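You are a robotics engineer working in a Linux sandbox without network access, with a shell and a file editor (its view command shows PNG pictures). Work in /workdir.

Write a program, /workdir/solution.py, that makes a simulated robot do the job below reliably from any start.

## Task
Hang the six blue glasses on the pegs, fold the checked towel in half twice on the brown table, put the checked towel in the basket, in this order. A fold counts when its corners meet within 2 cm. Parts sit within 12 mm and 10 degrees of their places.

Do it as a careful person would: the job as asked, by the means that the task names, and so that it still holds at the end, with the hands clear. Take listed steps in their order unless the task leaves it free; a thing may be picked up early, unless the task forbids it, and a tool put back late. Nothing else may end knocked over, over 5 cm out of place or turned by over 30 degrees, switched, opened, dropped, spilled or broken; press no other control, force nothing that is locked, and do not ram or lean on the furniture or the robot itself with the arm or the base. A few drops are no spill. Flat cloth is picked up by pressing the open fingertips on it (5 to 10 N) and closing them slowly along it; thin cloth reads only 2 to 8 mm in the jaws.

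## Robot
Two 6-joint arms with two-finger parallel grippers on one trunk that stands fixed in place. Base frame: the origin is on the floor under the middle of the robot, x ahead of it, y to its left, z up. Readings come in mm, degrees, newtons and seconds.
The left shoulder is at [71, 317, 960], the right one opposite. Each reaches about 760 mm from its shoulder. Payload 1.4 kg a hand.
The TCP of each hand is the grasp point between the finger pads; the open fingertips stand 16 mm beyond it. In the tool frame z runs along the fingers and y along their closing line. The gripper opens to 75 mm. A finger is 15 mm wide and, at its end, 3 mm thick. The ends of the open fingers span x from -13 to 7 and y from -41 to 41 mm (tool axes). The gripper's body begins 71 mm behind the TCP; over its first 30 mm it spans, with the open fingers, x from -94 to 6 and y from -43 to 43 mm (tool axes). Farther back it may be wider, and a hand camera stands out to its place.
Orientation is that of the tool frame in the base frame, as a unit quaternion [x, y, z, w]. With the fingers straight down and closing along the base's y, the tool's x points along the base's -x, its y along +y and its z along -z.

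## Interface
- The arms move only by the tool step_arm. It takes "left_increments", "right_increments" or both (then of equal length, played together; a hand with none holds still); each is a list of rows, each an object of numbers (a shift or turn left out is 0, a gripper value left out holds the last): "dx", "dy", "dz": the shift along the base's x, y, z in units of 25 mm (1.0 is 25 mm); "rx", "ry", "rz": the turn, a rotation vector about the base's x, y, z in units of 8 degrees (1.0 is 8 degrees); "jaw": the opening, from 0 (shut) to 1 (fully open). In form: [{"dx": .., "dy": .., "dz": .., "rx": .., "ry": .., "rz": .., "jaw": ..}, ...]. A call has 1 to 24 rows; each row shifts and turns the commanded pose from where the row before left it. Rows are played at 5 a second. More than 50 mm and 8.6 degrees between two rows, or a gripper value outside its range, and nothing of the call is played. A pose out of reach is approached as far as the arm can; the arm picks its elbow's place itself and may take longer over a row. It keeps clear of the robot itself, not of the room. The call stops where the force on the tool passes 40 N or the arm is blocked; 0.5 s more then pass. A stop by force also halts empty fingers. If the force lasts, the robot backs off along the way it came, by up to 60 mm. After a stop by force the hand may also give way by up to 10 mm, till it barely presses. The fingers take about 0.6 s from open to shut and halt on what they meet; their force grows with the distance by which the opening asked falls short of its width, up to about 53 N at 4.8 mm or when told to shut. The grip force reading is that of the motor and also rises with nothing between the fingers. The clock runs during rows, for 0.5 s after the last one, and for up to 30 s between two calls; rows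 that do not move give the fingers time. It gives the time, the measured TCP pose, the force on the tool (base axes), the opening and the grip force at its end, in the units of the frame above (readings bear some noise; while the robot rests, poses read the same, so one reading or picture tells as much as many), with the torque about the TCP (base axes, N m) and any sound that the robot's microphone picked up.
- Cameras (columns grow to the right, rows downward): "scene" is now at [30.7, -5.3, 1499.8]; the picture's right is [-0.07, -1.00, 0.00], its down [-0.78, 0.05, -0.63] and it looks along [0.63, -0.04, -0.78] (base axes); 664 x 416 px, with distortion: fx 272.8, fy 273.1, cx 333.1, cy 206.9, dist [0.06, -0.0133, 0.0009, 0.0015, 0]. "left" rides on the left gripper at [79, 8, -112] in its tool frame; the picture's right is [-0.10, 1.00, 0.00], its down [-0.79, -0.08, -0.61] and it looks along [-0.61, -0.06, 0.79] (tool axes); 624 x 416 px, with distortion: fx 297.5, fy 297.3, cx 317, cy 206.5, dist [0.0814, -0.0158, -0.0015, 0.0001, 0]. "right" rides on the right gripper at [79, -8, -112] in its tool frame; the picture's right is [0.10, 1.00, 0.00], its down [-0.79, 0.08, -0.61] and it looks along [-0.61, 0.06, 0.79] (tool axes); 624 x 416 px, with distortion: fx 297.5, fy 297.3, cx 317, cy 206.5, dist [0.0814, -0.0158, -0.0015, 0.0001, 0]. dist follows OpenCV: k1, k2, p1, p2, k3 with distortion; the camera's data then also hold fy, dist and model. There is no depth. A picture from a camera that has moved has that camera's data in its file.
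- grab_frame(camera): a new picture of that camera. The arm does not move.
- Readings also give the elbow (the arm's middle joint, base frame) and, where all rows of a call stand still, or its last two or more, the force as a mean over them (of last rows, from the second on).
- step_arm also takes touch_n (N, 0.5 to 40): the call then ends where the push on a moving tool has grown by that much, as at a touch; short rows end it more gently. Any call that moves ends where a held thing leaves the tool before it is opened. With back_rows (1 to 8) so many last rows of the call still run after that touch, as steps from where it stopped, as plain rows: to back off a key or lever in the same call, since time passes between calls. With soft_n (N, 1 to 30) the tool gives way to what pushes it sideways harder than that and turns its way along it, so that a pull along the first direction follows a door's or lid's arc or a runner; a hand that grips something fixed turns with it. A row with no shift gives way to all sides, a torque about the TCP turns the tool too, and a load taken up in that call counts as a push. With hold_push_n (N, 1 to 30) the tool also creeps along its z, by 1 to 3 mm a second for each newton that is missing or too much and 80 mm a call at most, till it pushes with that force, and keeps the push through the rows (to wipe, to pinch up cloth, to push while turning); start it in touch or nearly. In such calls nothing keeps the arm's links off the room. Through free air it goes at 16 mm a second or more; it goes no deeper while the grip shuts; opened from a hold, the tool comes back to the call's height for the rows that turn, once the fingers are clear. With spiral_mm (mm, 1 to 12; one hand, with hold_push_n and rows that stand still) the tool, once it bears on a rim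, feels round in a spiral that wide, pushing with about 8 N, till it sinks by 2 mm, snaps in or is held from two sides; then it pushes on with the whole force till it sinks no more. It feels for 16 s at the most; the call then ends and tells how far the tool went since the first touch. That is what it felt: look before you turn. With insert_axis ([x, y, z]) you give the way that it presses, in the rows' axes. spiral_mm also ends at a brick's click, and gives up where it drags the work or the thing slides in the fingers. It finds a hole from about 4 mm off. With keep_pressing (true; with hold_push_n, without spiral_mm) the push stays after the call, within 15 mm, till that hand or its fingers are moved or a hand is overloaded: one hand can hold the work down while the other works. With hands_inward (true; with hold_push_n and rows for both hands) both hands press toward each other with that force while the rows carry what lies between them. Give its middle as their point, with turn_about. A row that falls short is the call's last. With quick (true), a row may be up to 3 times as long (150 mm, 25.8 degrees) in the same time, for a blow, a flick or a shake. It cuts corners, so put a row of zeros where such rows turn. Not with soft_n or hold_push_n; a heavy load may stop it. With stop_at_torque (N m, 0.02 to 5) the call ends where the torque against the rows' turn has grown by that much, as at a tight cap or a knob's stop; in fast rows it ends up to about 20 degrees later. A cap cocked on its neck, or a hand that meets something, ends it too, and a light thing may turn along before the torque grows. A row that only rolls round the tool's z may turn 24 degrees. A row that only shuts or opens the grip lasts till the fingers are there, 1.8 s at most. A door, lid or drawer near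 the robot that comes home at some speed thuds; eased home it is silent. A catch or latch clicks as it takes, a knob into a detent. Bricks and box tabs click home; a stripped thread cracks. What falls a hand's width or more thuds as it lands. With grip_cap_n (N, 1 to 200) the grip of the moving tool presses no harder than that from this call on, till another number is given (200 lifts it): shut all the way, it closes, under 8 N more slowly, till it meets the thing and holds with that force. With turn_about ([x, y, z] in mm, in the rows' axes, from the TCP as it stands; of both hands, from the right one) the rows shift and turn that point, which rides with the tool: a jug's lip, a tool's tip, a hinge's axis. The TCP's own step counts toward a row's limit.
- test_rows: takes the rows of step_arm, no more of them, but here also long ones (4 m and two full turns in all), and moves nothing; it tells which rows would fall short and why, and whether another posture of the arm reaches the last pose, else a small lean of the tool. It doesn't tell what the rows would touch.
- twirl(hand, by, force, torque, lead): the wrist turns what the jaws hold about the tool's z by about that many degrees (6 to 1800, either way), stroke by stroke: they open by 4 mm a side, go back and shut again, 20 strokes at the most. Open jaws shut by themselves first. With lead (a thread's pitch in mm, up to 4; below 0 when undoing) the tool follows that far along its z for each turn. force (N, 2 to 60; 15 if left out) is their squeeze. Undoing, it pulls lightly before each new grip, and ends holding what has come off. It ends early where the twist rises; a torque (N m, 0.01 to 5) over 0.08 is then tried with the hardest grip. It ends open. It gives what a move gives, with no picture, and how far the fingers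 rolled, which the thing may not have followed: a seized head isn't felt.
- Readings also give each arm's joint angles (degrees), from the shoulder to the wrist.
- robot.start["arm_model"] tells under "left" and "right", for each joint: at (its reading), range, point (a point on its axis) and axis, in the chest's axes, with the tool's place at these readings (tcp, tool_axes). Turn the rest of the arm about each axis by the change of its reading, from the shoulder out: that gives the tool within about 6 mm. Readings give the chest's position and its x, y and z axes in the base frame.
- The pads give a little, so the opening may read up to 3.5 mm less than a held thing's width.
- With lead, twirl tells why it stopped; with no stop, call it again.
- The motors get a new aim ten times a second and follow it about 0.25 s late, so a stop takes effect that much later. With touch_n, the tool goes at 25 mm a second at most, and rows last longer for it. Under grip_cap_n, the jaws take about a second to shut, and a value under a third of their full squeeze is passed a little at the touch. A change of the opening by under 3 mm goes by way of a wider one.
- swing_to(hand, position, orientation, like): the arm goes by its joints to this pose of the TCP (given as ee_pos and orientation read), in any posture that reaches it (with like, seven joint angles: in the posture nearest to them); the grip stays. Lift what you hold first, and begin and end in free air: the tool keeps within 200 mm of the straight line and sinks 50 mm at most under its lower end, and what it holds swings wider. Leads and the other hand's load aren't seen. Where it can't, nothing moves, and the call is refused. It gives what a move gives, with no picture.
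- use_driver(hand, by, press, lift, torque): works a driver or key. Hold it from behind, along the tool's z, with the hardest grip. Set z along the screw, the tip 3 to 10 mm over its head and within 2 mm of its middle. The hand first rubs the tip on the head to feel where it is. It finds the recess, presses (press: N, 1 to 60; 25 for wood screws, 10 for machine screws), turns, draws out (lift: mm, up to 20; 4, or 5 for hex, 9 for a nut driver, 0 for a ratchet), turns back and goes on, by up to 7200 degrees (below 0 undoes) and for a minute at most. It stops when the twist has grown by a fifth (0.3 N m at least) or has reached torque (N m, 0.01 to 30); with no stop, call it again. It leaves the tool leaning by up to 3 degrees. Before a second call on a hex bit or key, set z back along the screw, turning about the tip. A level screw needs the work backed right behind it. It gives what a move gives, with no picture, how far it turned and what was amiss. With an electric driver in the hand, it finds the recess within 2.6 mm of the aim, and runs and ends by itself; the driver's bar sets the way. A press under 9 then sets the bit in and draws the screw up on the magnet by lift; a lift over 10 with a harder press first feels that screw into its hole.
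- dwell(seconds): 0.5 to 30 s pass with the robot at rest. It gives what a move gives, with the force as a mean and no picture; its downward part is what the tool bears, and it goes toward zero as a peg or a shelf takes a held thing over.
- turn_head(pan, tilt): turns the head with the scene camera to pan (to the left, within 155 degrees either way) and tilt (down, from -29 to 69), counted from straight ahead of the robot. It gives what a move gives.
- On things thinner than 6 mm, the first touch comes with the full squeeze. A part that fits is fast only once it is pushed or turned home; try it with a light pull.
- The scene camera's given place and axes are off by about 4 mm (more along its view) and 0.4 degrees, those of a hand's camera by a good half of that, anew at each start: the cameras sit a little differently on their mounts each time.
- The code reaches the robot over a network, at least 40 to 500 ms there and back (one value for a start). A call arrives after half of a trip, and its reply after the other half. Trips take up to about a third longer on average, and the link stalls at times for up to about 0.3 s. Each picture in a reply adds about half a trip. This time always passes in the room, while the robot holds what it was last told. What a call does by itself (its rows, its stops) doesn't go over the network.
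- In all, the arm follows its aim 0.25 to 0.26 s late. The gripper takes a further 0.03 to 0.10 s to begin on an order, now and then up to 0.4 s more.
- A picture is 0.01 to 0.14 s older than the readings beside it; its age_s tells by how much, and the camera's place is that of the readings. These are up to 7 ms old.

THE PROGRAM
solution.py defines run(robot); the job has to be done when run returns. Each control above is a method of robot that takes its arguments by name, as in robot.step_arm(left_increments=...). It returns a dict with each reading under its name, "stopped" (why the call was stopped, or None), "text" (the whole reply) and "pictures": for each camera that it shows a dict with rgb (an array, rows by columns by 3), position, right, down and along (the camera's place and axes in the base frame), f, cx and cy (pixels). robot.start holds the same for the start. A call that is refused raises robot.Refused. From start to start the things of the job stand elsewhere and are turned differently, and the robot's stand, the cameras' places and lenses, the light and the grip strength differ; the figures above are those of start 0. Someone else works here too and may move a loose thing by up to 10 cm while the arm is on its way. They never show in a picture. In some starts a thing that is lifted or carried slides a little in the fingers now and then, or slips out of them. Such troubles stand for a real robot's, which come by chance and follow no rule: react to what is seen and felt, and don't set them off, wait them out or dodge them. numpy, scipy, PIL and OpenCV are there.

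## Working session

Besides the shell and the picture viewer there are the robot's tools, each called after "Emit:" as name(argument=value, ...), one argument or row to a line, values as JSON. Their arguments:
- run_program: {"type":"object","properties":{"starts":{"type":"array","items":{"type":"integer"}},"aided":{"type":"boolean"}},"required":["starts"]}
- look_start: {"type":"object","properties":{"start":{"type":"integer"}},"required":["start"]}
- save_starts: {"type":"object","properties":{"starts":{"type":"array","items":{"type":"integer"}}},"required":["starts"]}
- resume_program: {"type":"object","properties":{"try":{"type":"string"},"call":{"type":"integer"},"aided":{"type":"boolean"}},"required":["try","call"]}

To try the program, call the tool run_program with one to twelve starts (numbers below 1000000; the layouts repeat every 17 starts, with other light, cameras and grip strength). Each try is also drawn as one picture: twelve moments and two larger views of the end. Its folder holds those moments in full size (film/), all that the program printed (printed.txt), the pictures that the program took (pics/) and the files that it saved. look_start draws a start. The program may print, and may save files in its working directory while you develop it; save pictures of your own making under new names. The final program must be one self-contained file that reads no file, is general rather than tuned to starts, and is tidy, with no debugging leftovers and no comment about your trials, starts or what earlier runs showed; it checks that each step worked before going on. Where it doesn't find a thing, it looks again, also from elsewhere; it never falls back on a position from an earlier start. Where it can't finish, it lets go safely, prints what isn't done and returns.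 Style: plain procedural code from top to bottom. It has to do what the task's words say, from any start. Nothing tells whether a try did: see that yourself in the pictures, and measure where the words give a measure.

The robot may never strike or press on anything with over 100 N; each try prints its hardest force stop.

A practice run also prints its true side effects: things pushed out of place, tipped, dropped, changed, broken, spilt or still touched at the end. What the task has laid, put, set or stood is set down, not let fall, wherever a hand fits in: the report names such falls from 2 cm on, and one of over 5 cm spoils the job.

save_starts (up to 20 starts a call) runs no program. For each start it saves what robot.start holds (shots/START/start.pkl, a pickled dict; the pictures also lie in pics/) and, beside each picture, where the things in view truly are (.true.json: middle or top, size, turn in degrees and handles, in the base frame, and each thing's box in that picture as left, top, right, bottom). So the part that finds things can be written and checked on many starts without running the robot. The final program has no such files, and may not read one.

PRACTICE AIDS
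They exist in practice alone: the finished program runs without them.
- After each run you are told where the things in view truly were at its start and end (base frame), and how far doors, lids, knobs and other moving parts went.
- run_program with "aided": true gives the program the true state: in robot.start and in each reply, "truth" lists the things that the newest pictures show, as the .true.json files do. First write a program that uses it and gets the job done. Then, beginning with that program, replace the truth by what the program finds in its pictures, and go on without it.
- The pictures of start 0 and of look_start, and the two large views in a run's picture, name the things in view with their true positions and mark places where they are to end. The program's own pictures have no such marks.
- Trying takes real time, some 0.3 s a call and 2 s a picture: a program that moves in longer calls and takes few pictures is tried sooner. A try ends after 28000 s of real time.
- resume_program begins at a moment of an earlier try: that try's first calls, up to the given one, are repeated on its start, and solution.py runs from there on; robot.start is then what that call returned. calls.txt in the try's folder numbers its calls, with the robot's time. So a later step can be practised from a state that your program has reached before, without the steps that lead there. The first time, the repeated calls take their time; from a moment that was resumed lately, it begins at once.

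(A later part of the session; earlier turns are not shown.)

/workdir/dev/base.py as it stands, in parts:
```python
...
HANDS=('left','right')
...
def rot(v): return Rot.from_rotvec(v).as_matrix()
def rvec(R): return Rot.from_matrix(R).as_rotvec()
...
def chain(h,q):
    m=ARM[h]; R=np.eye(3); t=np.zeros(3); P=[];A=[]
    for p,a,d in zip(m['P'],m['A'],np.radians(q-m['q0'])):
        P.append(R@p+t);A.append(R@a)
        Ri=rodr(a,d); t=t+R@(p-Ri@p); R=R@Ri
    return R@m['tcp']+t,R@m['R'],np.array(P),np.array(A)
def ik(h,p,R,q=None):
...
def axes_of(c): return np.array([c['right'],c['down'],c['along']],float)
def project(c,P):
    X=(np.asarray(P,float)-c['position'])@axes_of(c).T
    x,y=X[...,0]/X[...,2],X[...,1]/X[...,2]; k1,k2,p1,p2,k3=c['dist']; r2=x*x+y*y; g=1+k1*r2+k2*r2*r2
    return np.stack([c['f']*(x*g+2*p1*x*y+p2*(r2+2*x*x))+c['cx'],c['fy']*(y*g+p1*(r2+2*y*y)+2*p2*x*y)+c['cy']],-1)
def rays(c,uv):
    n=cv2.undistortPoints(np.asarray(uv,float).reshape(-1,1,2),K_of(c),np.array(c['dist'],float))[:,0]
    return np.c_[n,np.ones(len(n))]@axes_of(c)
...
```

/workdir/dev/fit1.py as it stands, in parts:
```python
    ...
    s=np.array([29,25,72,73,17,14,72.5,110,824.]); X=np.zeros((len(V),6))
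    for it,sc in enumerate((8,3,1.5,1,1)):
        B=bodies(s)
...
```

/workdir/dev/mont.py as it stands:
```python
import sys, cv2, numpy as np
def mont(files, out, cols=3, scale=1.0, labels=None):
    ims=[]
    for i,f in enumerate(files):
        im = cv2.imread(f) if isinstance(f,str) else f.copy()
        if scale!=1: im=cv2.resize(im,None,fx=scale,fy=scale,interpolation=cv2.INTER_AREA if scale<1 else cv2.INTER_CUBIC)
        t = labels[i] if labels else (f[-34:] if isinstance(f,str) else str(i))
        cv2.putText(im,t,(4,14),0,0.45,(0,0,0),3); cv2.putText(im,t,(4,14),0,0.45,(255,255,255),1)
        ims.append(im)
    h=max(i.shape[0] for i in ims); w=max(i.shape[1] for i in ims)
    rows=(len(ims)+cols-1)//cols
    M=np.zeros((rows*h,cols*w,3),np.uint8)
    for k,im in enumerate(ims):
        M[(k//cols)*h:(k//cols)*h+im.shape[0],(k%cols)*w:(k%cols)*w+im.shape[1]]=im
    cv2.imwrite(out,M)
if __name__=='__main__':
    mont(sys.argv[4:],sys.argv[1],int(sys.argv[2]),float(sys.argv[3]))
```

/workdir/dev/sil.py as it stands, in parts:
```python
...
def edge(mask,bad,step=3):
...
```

View /workdir/dev/m1.png

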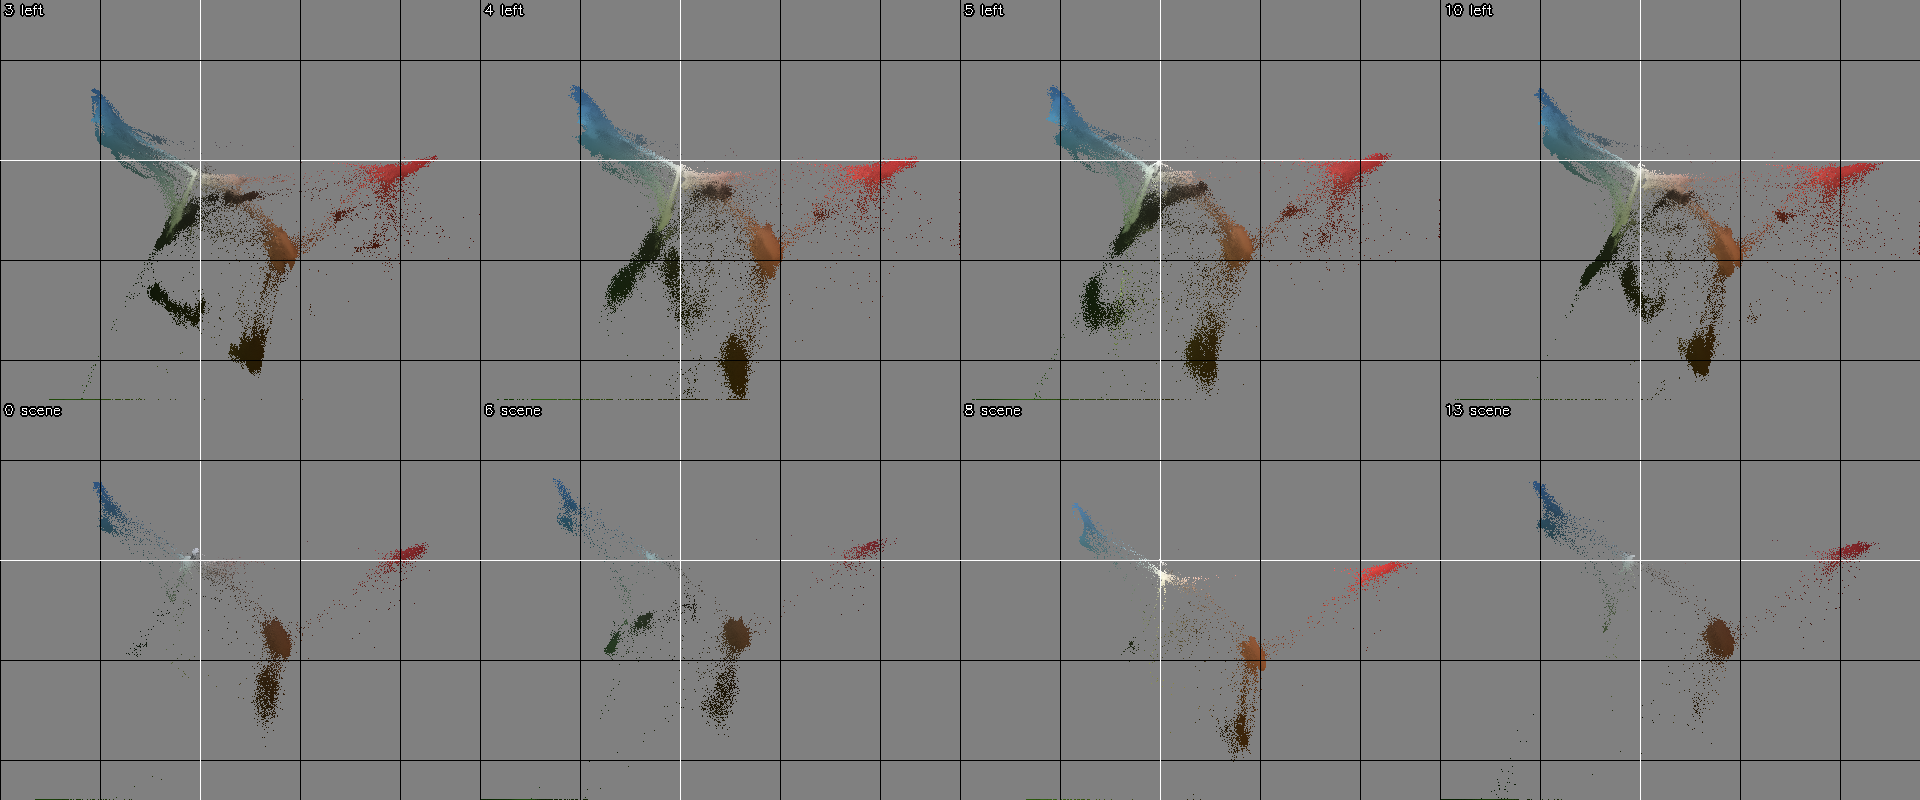

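```bash
cd /workdir/dev; cat >> sil.py <<'E'

TABLE_UV=np.array([0.41,-0.43])
def chroma(c,sigma=0.8):
    rgb=cv2.GaussianBlur(c['rgb'].astype(np.float32),(0,0),sigma)
    l=np.log(rgb+8); uv=np.dstack([l[...,0]-l[...,1],l[...,2]-l[...,1]])
    s=uv[::3,::3][(rgb[::3,::3,0]>60)]; m=TABLE_UV
    for r in (0.25,0.15,0.08,0.06):
        near=np.linalg.norm(s-m,axis=1)<r
        if near.sum()>100: m=np.median(s[near],0)
    uv=uv-m+TABLE_UV
    return rgb,uv[...,0],uv[...,1]
def edges(c):
    rgb,u,v=chroma(c)
    blue=ndi.binary_opening((v-u>0.1)&(rgb[...,2]>45),iterations=2)
    red=ndi.binary_opening((u>0.55)&(u+v>0.28),iterations=1)
    lab,n=ndi.label(red)
    big=np.flatnonzero(np.bincount(lab.ravel())[1:]>(300 if c['f']!=297.5 else 500))+1
    red=ndi.binary_fill_holes(np.isin(lab,big))
    grey=ndi.binary_opening((rgb.max(2)<100)&(u<0.3)&(v>-0.55)&~blue,iterations=3)
    bad=ndi.binary_dilation(grey,iterations=4)
    return edge(blue,bad),edge(red,bad|ndi.binary_dilation(blue,iterations=5))
E
sed -i 's/for it,sc in enumerate((8,3,1.5,1,1)):/for it,sc in enumerate((8,3,1.5,1,1,0.7,0.7)):/; s/if e\[.tag.\] not in(.L.,.survey.): continue/if e["tag"] not in("L","survey") or (cam=="left" and e["now"]["left_ee_pos"][0]>G[:,0].mean()+100): continue/' fit1.py; time python3 fit1.py; python3 -c "
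import cv2
im=cv2.imread('f10.png'); cv2.imwrite('m1.png',im[:832])"
```

```text
3 [ 28.5  22.7  72.9  71.8  21.5  15.   69.2 110.  825.4]
scene [ 8.5 -1.1  6.3 -0.2  0.5 -0.1] 143 78 0.39 
scene [ 8.9 -3.6  5.2 -0.1  0.7  0.1] 191 100 0.42 
scene [ 8.6 -1.   2.3 -0.1  0.3 -0.1] 132 65 0.34 
left [ 6.2 -4.   5.2 -0.2  2.8 -0.8] 346 67 0.46 tcp [320.1 435.  957.1] err [ 0.9 -5.5  1.4] rot(tool) [-1.   2.6  0.8] q [-27.5  13.1  94.9  70.6  89.6  -1. ]
left [ 5.6  1.1  5.2  0.1  3.1 -1.1] 436 64 0.49 tcp [383.7 367.3 937.6] err [-0.  -0.4  0.7] rot(tool) [-0.6  3.   1.1] q [-12.   19.3  91.   65.7  89.5  -0.3]
left [ 3.7 -4.5  5.2 -0.9  3.  -1.2] 553 119 0.51 tcp [385.8 484.  929.9] err [-0.5 -7.7  0.2] rot(tool) [-1.   2.9  1.4] q [-29.8  24.1  85.7  61.   91.4   8.5]
left [ 5.1 -1.9  6.5  0.2  3.5 -0.6] 544 140 0.63 tcp [442.6 429.8 919.3] err [-0.6 -2.5  0.4] rot(tool) [-0.1  3.5  0.9] q [-16.6  26.   85.7  54.1  91.1 -15.9]
left [ 3.1 -3.5  2.4 -0.1  3.6 -0.6] 493 162 0.67 tcp [405.  427.9 923.8] err [-0.5 -4.8 -4.6] rot(tool) [-0.6  3.4  1.1] q [-20.1   7.2 111.3  34.2  90.   -2.1]
left [ 4.5 -1.5  1.1  0.5  3.9  0.4] 282 206 0.7 tcp [469.9 382.1 921.3] err [ 2.4 -0.3 -7.6] rot(tool) [-1.2  3.7  0.6] q [-11.4   6.6 119.9   9.6  89.9  -0.1]
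left [ 2.5 -5.   0.8 -0.6  3.8 -0.2] 261 243 0.63 tcp [471.9 484.9 920.6] err [ 1.1 -5.7 -7.7] rot(tool) [-0.9  3.5  1.2] q [-22.1  12.9 113.5   8.4  97.7   7.8]
left [ 7.  -3.5  3.7  0.2  3.7 -0.5] 229 244 0.62 tcp [514.4 432.1 943.4] err [ 2.  -4.3 -4.1] rot(tool) [0.5 3.7 0.3] q [-17.8  33.8  69.5  54.3  79.7 -22.8]
left [-0.2  3.8 -1.2  0.8  3.  -1.1] 409 119 0.54 tcp [431.3 312.7 928.8] err [-3.3  3.4 -4.7] rot(tool) [-2.4  1.6  1.6] q [ -4.5  12.7 102.3  46.8  94.8  43.6]
4 [ 28.3  22.6  73.4  72.1  22.1  15.3  68.6 110.3 825.2]
scene [-0.7 -2.   6.6 -0.   0.2 -0.4] 164 57 0.39 
scene [ 3.6 -7.3  5.   0.4  0.5 -0.3] 191 67 0.35 
scene [-0.7 -7.6  1.8  0.5  0.2 -0.5] 160 56 0.36 
left [ 2.8 -3.3 10.7  0.8  2.9  1.9] 348 54 0.54 tcp [269.4 296.5 954.5] err [-2.6  0.8  6.8] rot(tool) [-0.7  2.9 -1.8] q [  1.5  -4.  114.2  69.5  90.6  -0.4]
left [ 0.1 -0.7  7.9  1.3  2.6  2. ] 529 86 0.57 tcp [333.6 237.9 939.1] err [-3.9  4.5  3.7] rot(tool) [-0.9  2.8 -1.9] q [ 13.    8.5 104.3  63.4  90.4   0.5]
left [ 0.2 -5.6  8.  -0.6  2.9  1.5] 539 118 0.56 tcp [342.  350.5 930.2] err [-5.6 -4.3  3.1] rot(tool) [-0.6  3.  -1.5] q [-10.9   5.5 109.3  56.4  91.1   8.8]
left [-2.2 -2.1  7.5  0.6  3.   2.3] 572 139 0.61 tcp [393.9 294.4 918.9] err [-5.8  2.6  2.3] rot(tool) [-0.1  3.2 -2.1] q [  3.5  11.1 105.8  49.1  91.  -15.4]
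left [-3.6 -2.4  4.4 -0.   3.4  1.4] 472 140 0.61 tcp [358.3 293.  927.2] err [-7.2  0.4 -2.7] rot(tool) [-0.4  3.5 -1.2] q [  1.8  -8.8 126.4  34.4  90.3  -1.8]
left [-2.8 -2.1  2.   0.2  4.1  2.2] 287 240 0.52 tcp [416.8 247.9 923.3] err [-4.1  3.  -7.2] rot(tool) [-1.3  4.1 -1.8] q [  8.4  -5.7 131.4  11.   90.4   0.1]
left [-2.6 -6.6  0.8 -1.   3.   1.5] 299 245 0.59 tcp [421.  347.1 921. ] err [-4.8 -3.6 -6.7] rot(tool) [-1.   3.2 -1.2] q [ -4.7  -5.2 132.4   8.5  98.1   8.2]
left [-2.1 -2.   5.6  0.3  3.5  2.4] 249 259 0.74 tcp [467.7 297.9 944.7] err [-4.3  2.8 -1.3] rot(tool) [ 0.   3.4 -2.6] q [ -1.4  18.   92.4  46.9  79.9 -23.1]
left [0.2 1.3 1.1 0.9 2.8 1.4] 466 118 0.54 tcp [384.4 172.1 928.2] err [-4.5  5.2 -3.4] rot(tool) [-2.4  1.9 -1.1] q [ 18.8   7.4 108.7  45.   94.7  43.5]
5 [ 28.4  22.5  72.2  71.5  21.6  15.   69.  109.6 826. ]
scene [10.8 -2.   1.   0.8  0.6 -0.2] 189 79 0.37 
scene [11.2 -2.8  2.8  0.6  0.4 -0.3] 256 108 0.4 
scene [ 7.4 -0.2  0.   0.7  0.5 -0.1] 166 69 0.35 
left [-3.7  3.7  1.2 -1.3 -3.6  2.6] 397 75 0.54 tcp [323.5 449.2 957.7] err [1.6 4.9 5.4] rot(tool) [ 2.8 -2.6 -2.6] q [-29.8  15.   92.4  71.   89.3  -0.8]
left [-2.7  3.4  1.6 -2.5 -1.6  2.6] 465 112 0.52 tcp [382.2 386.5 943.1] err [-0.3  2.7  3.5] rot(tool) [ 2.7 -1.  -2.8] q [-15.2  19.9  88.9  67.3  89.5  -0.5]
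left [-3.7  2.   3.3 -2.  -2.6  1. ] 496 150 0.6 tcp [386.2 500.7 933.4] err [-0.3  0.   5.1] rot(tool) [ 3.  -0.7 -1.5] q [-32.   26.2  82.   62.7  91.    7.9]
left [-4.   2.6  2.6 -2.8 -2.   3.3] 507 177 0.65 tcp [449.3 448.3 929.2] err [-1.3  4.5  6.1] rot(tool) [ 1.9 -1.6 -4.1] q [-18.9  27.4  81.4  55.6  90.8 -16.1]
left [-3.6  3.5  4.2 -2.4 -0.7  0.1] 463 140 0.64 tcp [404.7 445.2 924.7] err [-2.9  1.   4. ] rot(tool) [ 2.2  0.2 -1.2] q [-22.5   8.4 109.7  34.5  90.4  -2.1]
left [-7.4  3.6  3.3 -3.3  0.1  1.4] 326 197 0.83 tcp [462.5 398.7 913.2] err [-8.   4.8  1.6] rot(tool) [ 1.5  0.9 -3.1] q [-13.6   7.8 119.3  11.3  90.3  -0.4]
left [-2.4  1.8  3.7 -2.6 -2.3 -0.9] 145 255 0.79 tcp [471.2 501.  922.2] err [-0.5 -1.   5.4] rot(tool) [ 3.1 -0.5 -1.8] q [-24.1  14.  111.8   8.9  97.3   7.4]
left [ 1.1  3.  -1.2 -2.3 -2.2  2.5] 150 260 0.63 tcp [517.4 447.8 943.8] err [4.5 5.7 4.2] rot(tool) [ 0.8 -2.4 -3.1] q [-19.4  35.6  66.5  55.4  80.  -22.6]
left [-3.3  7.8  3.9 -2.4 -1.7  0. ] 406 140 0.43 tcp [429.3 327.3 925.1] err [-0.9  4.3  3.6] rot(tool) [ 2.7  0.8 -0.9] q [ -6.8  12.9 102.8  46.5  94.6  43.5]
10 [ 28.3  22.4  73.8  71.9  21.9  15.   68.5 110.  826. ]
scene [  0.9 -14.2   4.3   0.8  -0.1   0. ] 190 80 0.41 
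scene [  0.5 -10.    5.3   0.5  -0.1   0.1] 218 102 0.38 
scene [  1.7 -15.1   2.1   0.9  -0.1   0.1] 173 74 0.38 
left [ 6.9  0.9 11.3  0.1  4.7 -2.8] 345 73 0.57 tcp [322.2 346.6 957.3] err [-2.2 -2.8  4.8] rot(tool) [-0.9  4.6  2.9] q [ -9.8   7.2 101.9  69.5  90.6   0.7]
left [ 5.5  3.5  8.2  1.6  4.4 -2.8] 527 55 0.49 tcp [386.4 286.  940.4] err [-3.4  2.6  1.6] rot(tool) [-1.3  4.4  2.9] q [ 2.5 17.8 92.2 65.4 90.3  0.6]
left [ 1.7 -2.2  7.3 -0.8  5.1 -3.3] 618 120 0.53 tcp [392.3 399.3 928.5] err [-5.7 -8.5 -0.8] rot(tool) [-1.   5.   3.4] q [-17.2  18.4  94.   58.8  91.1   8.5]
left [ 5.1  3.4  7.8  1.   4.9 -2.5] 581 169 0.62 tcp [442.7 345.2 920.5] err [-4.1  0.8 -1. ] rot(tool) [0.6 4.8 2.8] q [ -4.5  21.9  91.2  52.8  90.8 -16.4]
left [ 0.9  0.7  2.4  1.5  5.3 -2.4] 496 143 0.62 tcp [404.9 343.7 923.3] err [-5.2 -2.3 -8.3] rot(tool) [-0.6  5.1  3.1] q [ -6.9   3.  116.   33.9  90.1  -2.1]
left [ 0.5  4.7 -1.3  3.   5.1 -1.3] 308 259 1.02 tcp [465.9 293.8 922.6] err [ -2.5   3.4 -13.1] rot(tool) [-1.2  5.1  2.9] q [  0.9   4.2 121.9  10.5  90.1   0. ]
left [-2.5 -3.4 -1.9  1.5  6.1 -1.6] 320 247 0.54 tcp [470.3 398.6 921.2] err [ -4.2  -6.3 -14.4] rot(tool) [-1.4  5.1  3.7] q [-11.4   6.8 120.6   7.4  97.4   7.5]
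left [ 3.8  2.6  2.3  1.6  4.4 -2. ] 297 270 0.61 tcp [517.4 347.  941.3] err [-3.7  0.9 -7.5] rot(tool) [0.6 4.7 1.9] q [ -7.3  30.3  75.4  51.8  80.2 -22.2]
left [-0.3  5.7 -0.7  2.6  4.9 -3. ] 487 180 0.54 tcp [430.5 225.  923.3] err [-5.3  4.6 -6.9] rot(tool) [-4.   3.   3.8] q [  8.9  14.8 100.7  46.7  94.7  43.6]
real	0m26.961s
user	0m37.299s
sys	0m0.188s
```

View /workdir/dev/m1.png

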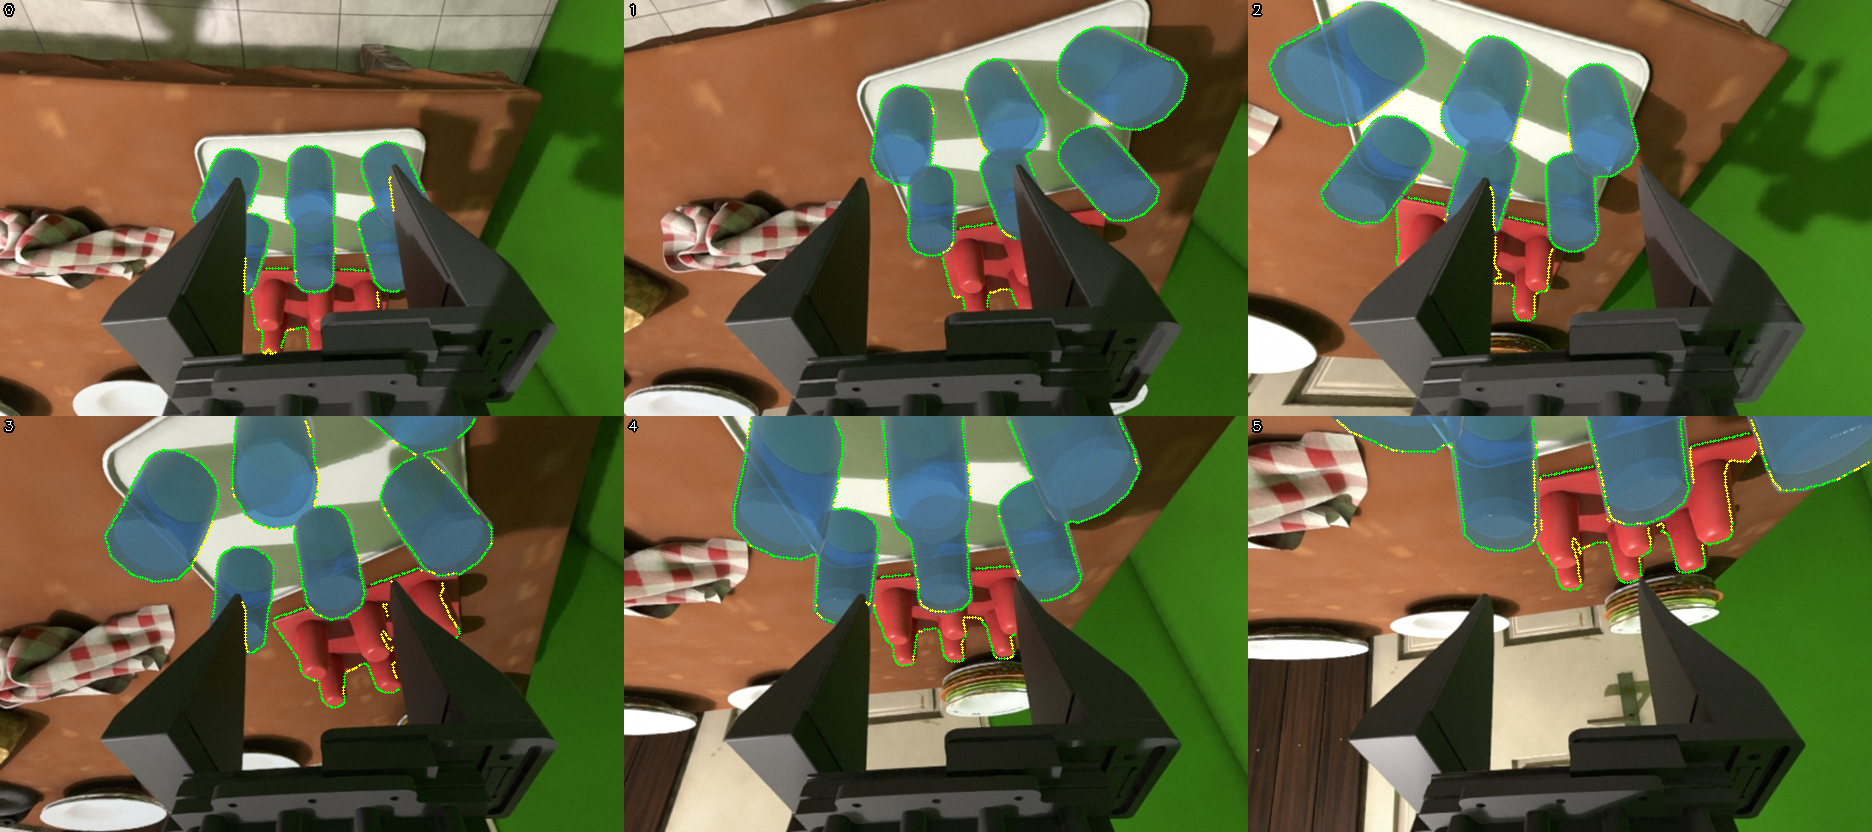

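```bash
cd /workdir/dev; cat > fit2.py <<'E'
from sil import *
np.set_printoptions(precision=2)
D=pickle.load(open('fit1.pkl','rb'))
CAM=np.array([79,8,-112.])
def torque(h,q):
    p,R,P,A=chain(h,q)
    ms=[(1.2,(P[1]+P[2])/2,1),(1.0,(P[2]+P[3])/2,2),(0.4,P[4],3),(0.4,P[5],4),(0.7,p+R@[-40,0,-90],5)]
    return np.array([sum(np.cross(c-P[j],[0,0,-9.81*m])@A[j] for m,c,k in ms if k>=j) for j in range(6)])/1000
def model(q,x,sag):
    p,R,_,_=chain('left',q+x[:6]+sag*torque('left',q))
    p=p+R@x[6:9]; R=R@rot(np.radians(x[9:12]))
    return p+R@CAM,R
data={st:[(np.delete(n['left_joint angles'],2),x,n) for cam,x,n,nb,nr in v if cam=='left' and nb>200] for st,v in D.items()}
def res(st,x,sag):
    out=[]
    for q,e,n in data[st]:
        p0,R0=model(q,np.zeros(12),0); p,R=model(q,x,sag)
        out.append(np.r_[p-p0-e[:3],4*(np.degrees(rvec(R@R0.T))-e[3:])])
    return np.array(out)
for name,prior,sp in (('tool only',np.r_[[.001]*6,[10]*3,[5]*3],.001),('joints',np.r_[[3]*6,[2]*3,[.3]*3],.001),('joints+sag',np.r_[[3]*6,[2]*3,[.3]*3],2),('all',np.r_[[2]*6,[10]*3,[4]*3],2)):
    f=lambda X:np.concatenate([res(st,X[12*i:12*i+12],X[48:]).ravel() for i,st in enumerate(data)]+[X[:48]/np.tile(prior,4),X[48:]/sp])
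    X=least_squares(f,np.zeros(54),max_nfev=8).x
    print(name,'sag',X[48:])
    for i,st in enumerate(data):
        r=res(st,X[12*i:12*i+12],X[48:]); print('  ',st,X[12*i:12*i+12],'rms',np.sqrt((r**2).mean(0))/[1,1,1,4,4,4])
print(torque('left',data[3][0][0]),torque('left',data[3][5][0]))
E
time python3 fit2.py
```

```text
tool only sag [-0.  0.  0.  0. -0.  0.]
   3 [ 0.    0.    0.    0.    0.   -0.    2.42 -2.55  2.   -0.82  3.09  1.01] rms [2.46 2.66 3.02 0.92 0.42 0.25]
   4 [-0.    0.    0.    0.    0.    0.    5.67  1.25 -1.79 -0.81  3.08 -1.7 ] rms [1.19 1.93 2.97 0.81 0.48 0.34]
   5 [-0.   -0.    0.   -0.   -0.    0.   -0.82  3.22 -4.76  2.4  -0.57 -2.32] rms [1.72 2.31 1.45 0.41 1.15 1.13]
   10 [ 0.    0.    0.    0.    0.   -0.    6.98  0.    2.32 -1.02  4.63  3.05] rms [2.28 2.87 4.75 1.41 0.45 0.27]
joints sag [ 0. -0.  0.  0.  0.  0.]
   3 [ 1.07  1.43 -1.73  3.21  1.41  0.01 -3.77  0.26  1.37  0.25  0.36 -0.  ] rms [1.45 2.9  1.77 0.22 0.37 0.3 ]
   4 [ 0.09  1.52 -1.48  2.95  0.92  1.82 -0.18  0.41 -2.12  0.17  0.29 -0.03] rms [1.02 2.01 1.57 0.23 0.35 0.38]
   5 [-1.49 -1.68  2.1  -1.37 -2.32  0.91 -3.54  0.83 -2.58  0.48  0.23 -0.02] rms [0.81 1.26 0.99 0.47 0.96 1.07]
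   10 [ 0.52  3.35 -3.08  4.48  1.05 -2.42 -0.64 -1.61 -3.02 -0.11  0.14  0.05] rms [1.32 3.14 2.46 0.3  0.28 0.29]
joints+sag sag [-0.   -0.13  0.59  0.32  2.13  1.41]
   3 [ 1.12  2.36 -5.34  3.47  1.45  0.06 -3.79  0.5   3.33  0.29  0.28 -0.01] rms [1.57 3.   1.1  0.28 0.18 0.3 ]
   4 [ 0.14  2.18 -5.13  3.31  0.96  1.87 -0.19  0.61  0.06  0.19  0.18 -0.03] rms [1.12 2.07 1.14 0.22 0.16 0.37]
   5 [-1.47 -0.85 -1.33 -1.22 -2.28  0.93 -3.57  0.92 -0.73  0.5   0.24 -0.03] rms [0.8  1.2  1.33 0.41 0.72 1.07]
   10 [ 0.58  4.23 -6.7   4.76  1.07 -2.36 -0.68 -1.28 -1.06 -0.1   0.05  0.05] rms [1.41 3.22 1.79 0.33 0.16 0.28]
all sag [-0.   -0.12  0.43  0.4   1.93  1.38]
   3 [ 1.13  2.12 -4.23  3.37  1.59  0.01 -4.26  0.04  3.86  0.44  0.35 -0.06] rms [1.51 2.99 1.24 0.28 0.18 0.3 ]
   4 [ 0.17  2.14 -4.13  3.03  1.08  0.4   0.21 -0.69 -0.39  0.31  0.33 -1.52] rms [1.1  2.07 1.22 0.22 0.17 0.37]
   5 [-1.37 -0.94 -0.28 -1.34 -1.82  0.22 -4.11 -0.32 -1.1   0.96  0.24 -0.84] rms [0.77 1.16 1.18 0.38 0.74 1.07]
   10 [ 0.52  4.18 -5.64  4.51  1.03 -0.49 -0.69 -0.16 -1.68 -0.13  0.1   1.98] rms [1.47 3.18 1.95 0.32 0.15 0.28]
[ 0.    6.93  5.11  0.17  0.   -0.  ] [ 0.    6.79  5.87  1.31  0.   -0.  ]
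real	1m6.021s
user	1m8.837s
sys	0m0.060s
```

```bash
cd /workdir/dev; cat > an2.py <<'E'
from base import *
np.set_printoptions(precision=2)
for st in (3,4,5,10):
    L=pickle.load(open(f'../runs/005_start{st}/log.pkl','rb'))
    for h in HANDS:
        T=[];E=[]
        for e in L:
            if e['pics']: continue
            n=e['now']; q=np.delete(np.array(n[h+'_joint angles']),2)
            qc,_=ik(h,*e['cmd'][h],q); p,R,P,A=chain(h,q)
            T.append(np.cross(A,p-P)@n[h+'_contact_force']/1000+A@n[h+'_moment']); E.append(np.radians(q-qc))
        T=np.array(T);E=np.array(E)
        fit=[np.polyfit(E[:,j],T[:,j],1) for j in range(6)]
        print(st,h,'K',np.array([f[0] for f in fit]),'b',np.array([f[1] for f in fit]),'res',np.array([np.std(T[:,j]-np.polyval(fit[j],E[:,j])) for j in range(6)]))
s=pickle.load(open('../shots/3/start.pkl','rb'))
for h,tips in (('right',[(237,161),(394,174)]),('left',[(234,166),(398,152)])):
    s=pickle.load(open('../shots/0/start.pkl','rb'))
    c=s['pictures'][h]; R=Rot.from_quat(s[h+'_orientation']).as_matrix(); o=R.T@(c['position']-s[h+'_ee_pos'])
    d=rays(c,tips)@R
    for z in (10,16): print(h,z,o,o+d*((z-o[2])/d[:,2])[:,None])
E
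python3 an2.py
```

```text
3 left K [ 3.97 -5.67 41.19 -9.37 -2.21  0.83] b [ 0.02  0.15  0.08  0.19 -0.    0.01] res [0.19 0.39 0.35 0.44 0.1  0.05]
3 right K [ 4.97 -1.43 37.36  0.97  0.49  0.88] b [-0.02  0.05 -0.07  0.14 -0.05  0.02] res [0.17 0.3  0.35 0.42 0.11 0.05]
4 left K [ -1.47 -10.26  44.44 -11.07  -0.08   0.03] b [-0.    0.11 -0.18  0.13 -0.    0.01] res [0.22 0.37 0.39 0.52 0.12 0.06]
4 right K [-9.45 -0.55 44.71  1.8  -0.15  0.68] b [-0.   -0.02  0.    0.03 -0.04  0.03] res [0.12 0.27 0.28 0.34 0.09 0.05]
5 left K [ 8.45 -8.9  43.99 -8.82 -2.01  1.04] b [ 0.07  0.04 -0.22  0.12 -0.01  0.02] res [0.19 0.41 0.36 0.46 0.09 0.05]
5 right K [ 9.83 -7.22 43.15  3.38 -2.26  1.2 ] b [-0.01  0.11 -0.11  0.24 -0.06  0.04] res [0.17 0.31 0.34 0.45 0.12 0.06]
10 left K [ 4.38 -4.   33.74 -9.17 -1.96  1.08] b [ 0.01  0.09 -0.13  0.15 -0.01  0.  ] res [0.2  0.38 0.42 0.49 0.1  0.05]
10 right K [ 3.13 -8.75 38.55  4.13  0.04  1.05] b [ 0.06  0.04  0.22  0.16 -0.04  0.02] res [0.15 0.21 0.33 0.35 0.09 0.04]
right 10 [  79.86   -7.17 -112.54] [[  8.39 -37.21  10.  ]
 [  8.56  36.89  10.  ]]
right 16 [  79.86   -7.17 -112.54] [[  4.89 -38.68  16.  ]
 [  5.07  39.04  16.  ]]
left 10 [  79.14    7.85 -111.56] [[ 12.78 -37.14  10.  ]
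 [ 12.63  38.11  10.  ]]
left 16 [  79.14    7.85 -111.56] [[  9.5  -39.36  16.  ]
 [  9.35  39.6   16.  ]]
```

```bash
cd /workdir/dev; cat > an2.py <<'E'
from base import *
from scipy.optimize import least_squares
np.set_printoptions(precision=2)
for h in HANDS:
    D=[]
    for st in (3,4,5,10):
        L=pickle.load(open(f'../runs/005_start{st}/log.pkl','rb'))
        for e in L:
            if e['pics']: continue
            n=e['now']; q=np.delete(np.array(n[h+'_joint angles']),2)
            qc,_=ik(h,*e['cmd'][h],q); p,R,P,A=chain(h,q)
            D.append((np.c_[np.cross(A,p-P)/1000,A],np.radians(q-qc),np.r_[n[h+'_contact_force'],n[h+'_moment']]))
    for name,f in (('full',lambda J,t:np.linalg.solve(J,t)[:3]),('lsq',lambda J,t:np.linalg.lstsq(J[:,:3],t,rcond=None)[0]),('3',lambda J,t:np.linalg.solve(J[:3,:3],t[:3]))):
        r=least_squares(lambda K:np.concatenate([f(J,K*e)-w[:3] for J,e,w in D]),np.array([80,80,80,10,10,10.]),max_nfev=5)
        print(h,name,r.x,np.std(r.fun),np.std([w[:3] for J,e,w in D]))
E
python3 an2.py
```

```text
left full [ 0.32 19.02 11.55  3.18 15.47 -0.75] 0.7864025807307509 1.5519583671099655
left lsq [ -3.67  13.04  51.71   2.31 -43.89 -59.76] 0.9075633986338087 1.5519583671099655
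left 3 [-2.23  1.27 21.69 10.   10.   10.  ] 1.1886852108376837 1.5519583671099655
right full [ 5.54 17.77 12.76  0.24 20.85 -5.27] 0.671111742526729 1.1672817620515368
right lsq [  5.54  15.39  50.53   6.97 -25.11 -38.04] 0.7638909121260605 1.1672817620515368
right 3 [ 2.7   6.91 18.24 10.   10.   10.  ] 0.8892682318857882 1.1672817620515368
```

```bash
cd /workdir/dev; cat > gr.py <<'E'
from sil import *
from mont import mont
import sys
X0,Y0,RES,NX,NY=300,650,2.0,330,650
GX,GY=np.meshgrid(X0+RES*np.arange(NX)[::-1],Y0-RES*np.arange(NY),indexing='ij')
def top(c,img,z=750):
    P=np.dstack([GX,GY,0*GX+z]); X=(P-c['position'])@axes_of(c).T
    ok=(X[...,2]>30)&(np.hypot(X[...,0],X[...,1])<1.6*X[...,2])
    uv=project(c,P).astype(np.float32); uv[~ok]=-9
    return cv2.remap(img,uv[...,0],uv[...,1],cv2.INTER_LINEAR,borderValue=0)
def grain(c):
    rgb,u,v=chroma(c,1.0)
    tab=(np.hypot(u-0.39,(v+0.44)*0.7)<0.11)
    tab=ndi.binary_erosion(ndi.binary_closing(tab,iterations=2),iterations=3)
    l=top(c,np.log(rgb[...,1]+rgb[...,0]*0.5+8)); m=(top(c,tab.astype(np.float32))>0.99).astype(np.float32)
    bl=lambda a,s:cv2.GaussianBlur(a*m,(0,0),s)/(cv2.GaussianBlur(m,(0,0),s)+1e-3)
    return np.clip(bl(l,1.5)-bl(l,7),-0.1,0.15)*m,m
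if __name__=='__main__':
    ims=[]
    for st in (4,5):
        L=pickle.load(open(f'../runs/005_start{st}/log.pkl','rb'))
        P=[c for e in L for cam,c in (e['pics'] or {}).items()]
        for i in (0,14,len(P)-4):
            g,m=grain(P[i]); ims.append(cv2.cvtColor(np.clip(128+g*1200,0,255).astype(np.uint8)*m.astype(np.uint8),cv2.COLOR_GRAY2BGR))
    mont(ims,'m1.png',3,1)
E
python3 gr.py
```

```text
(no output)
```

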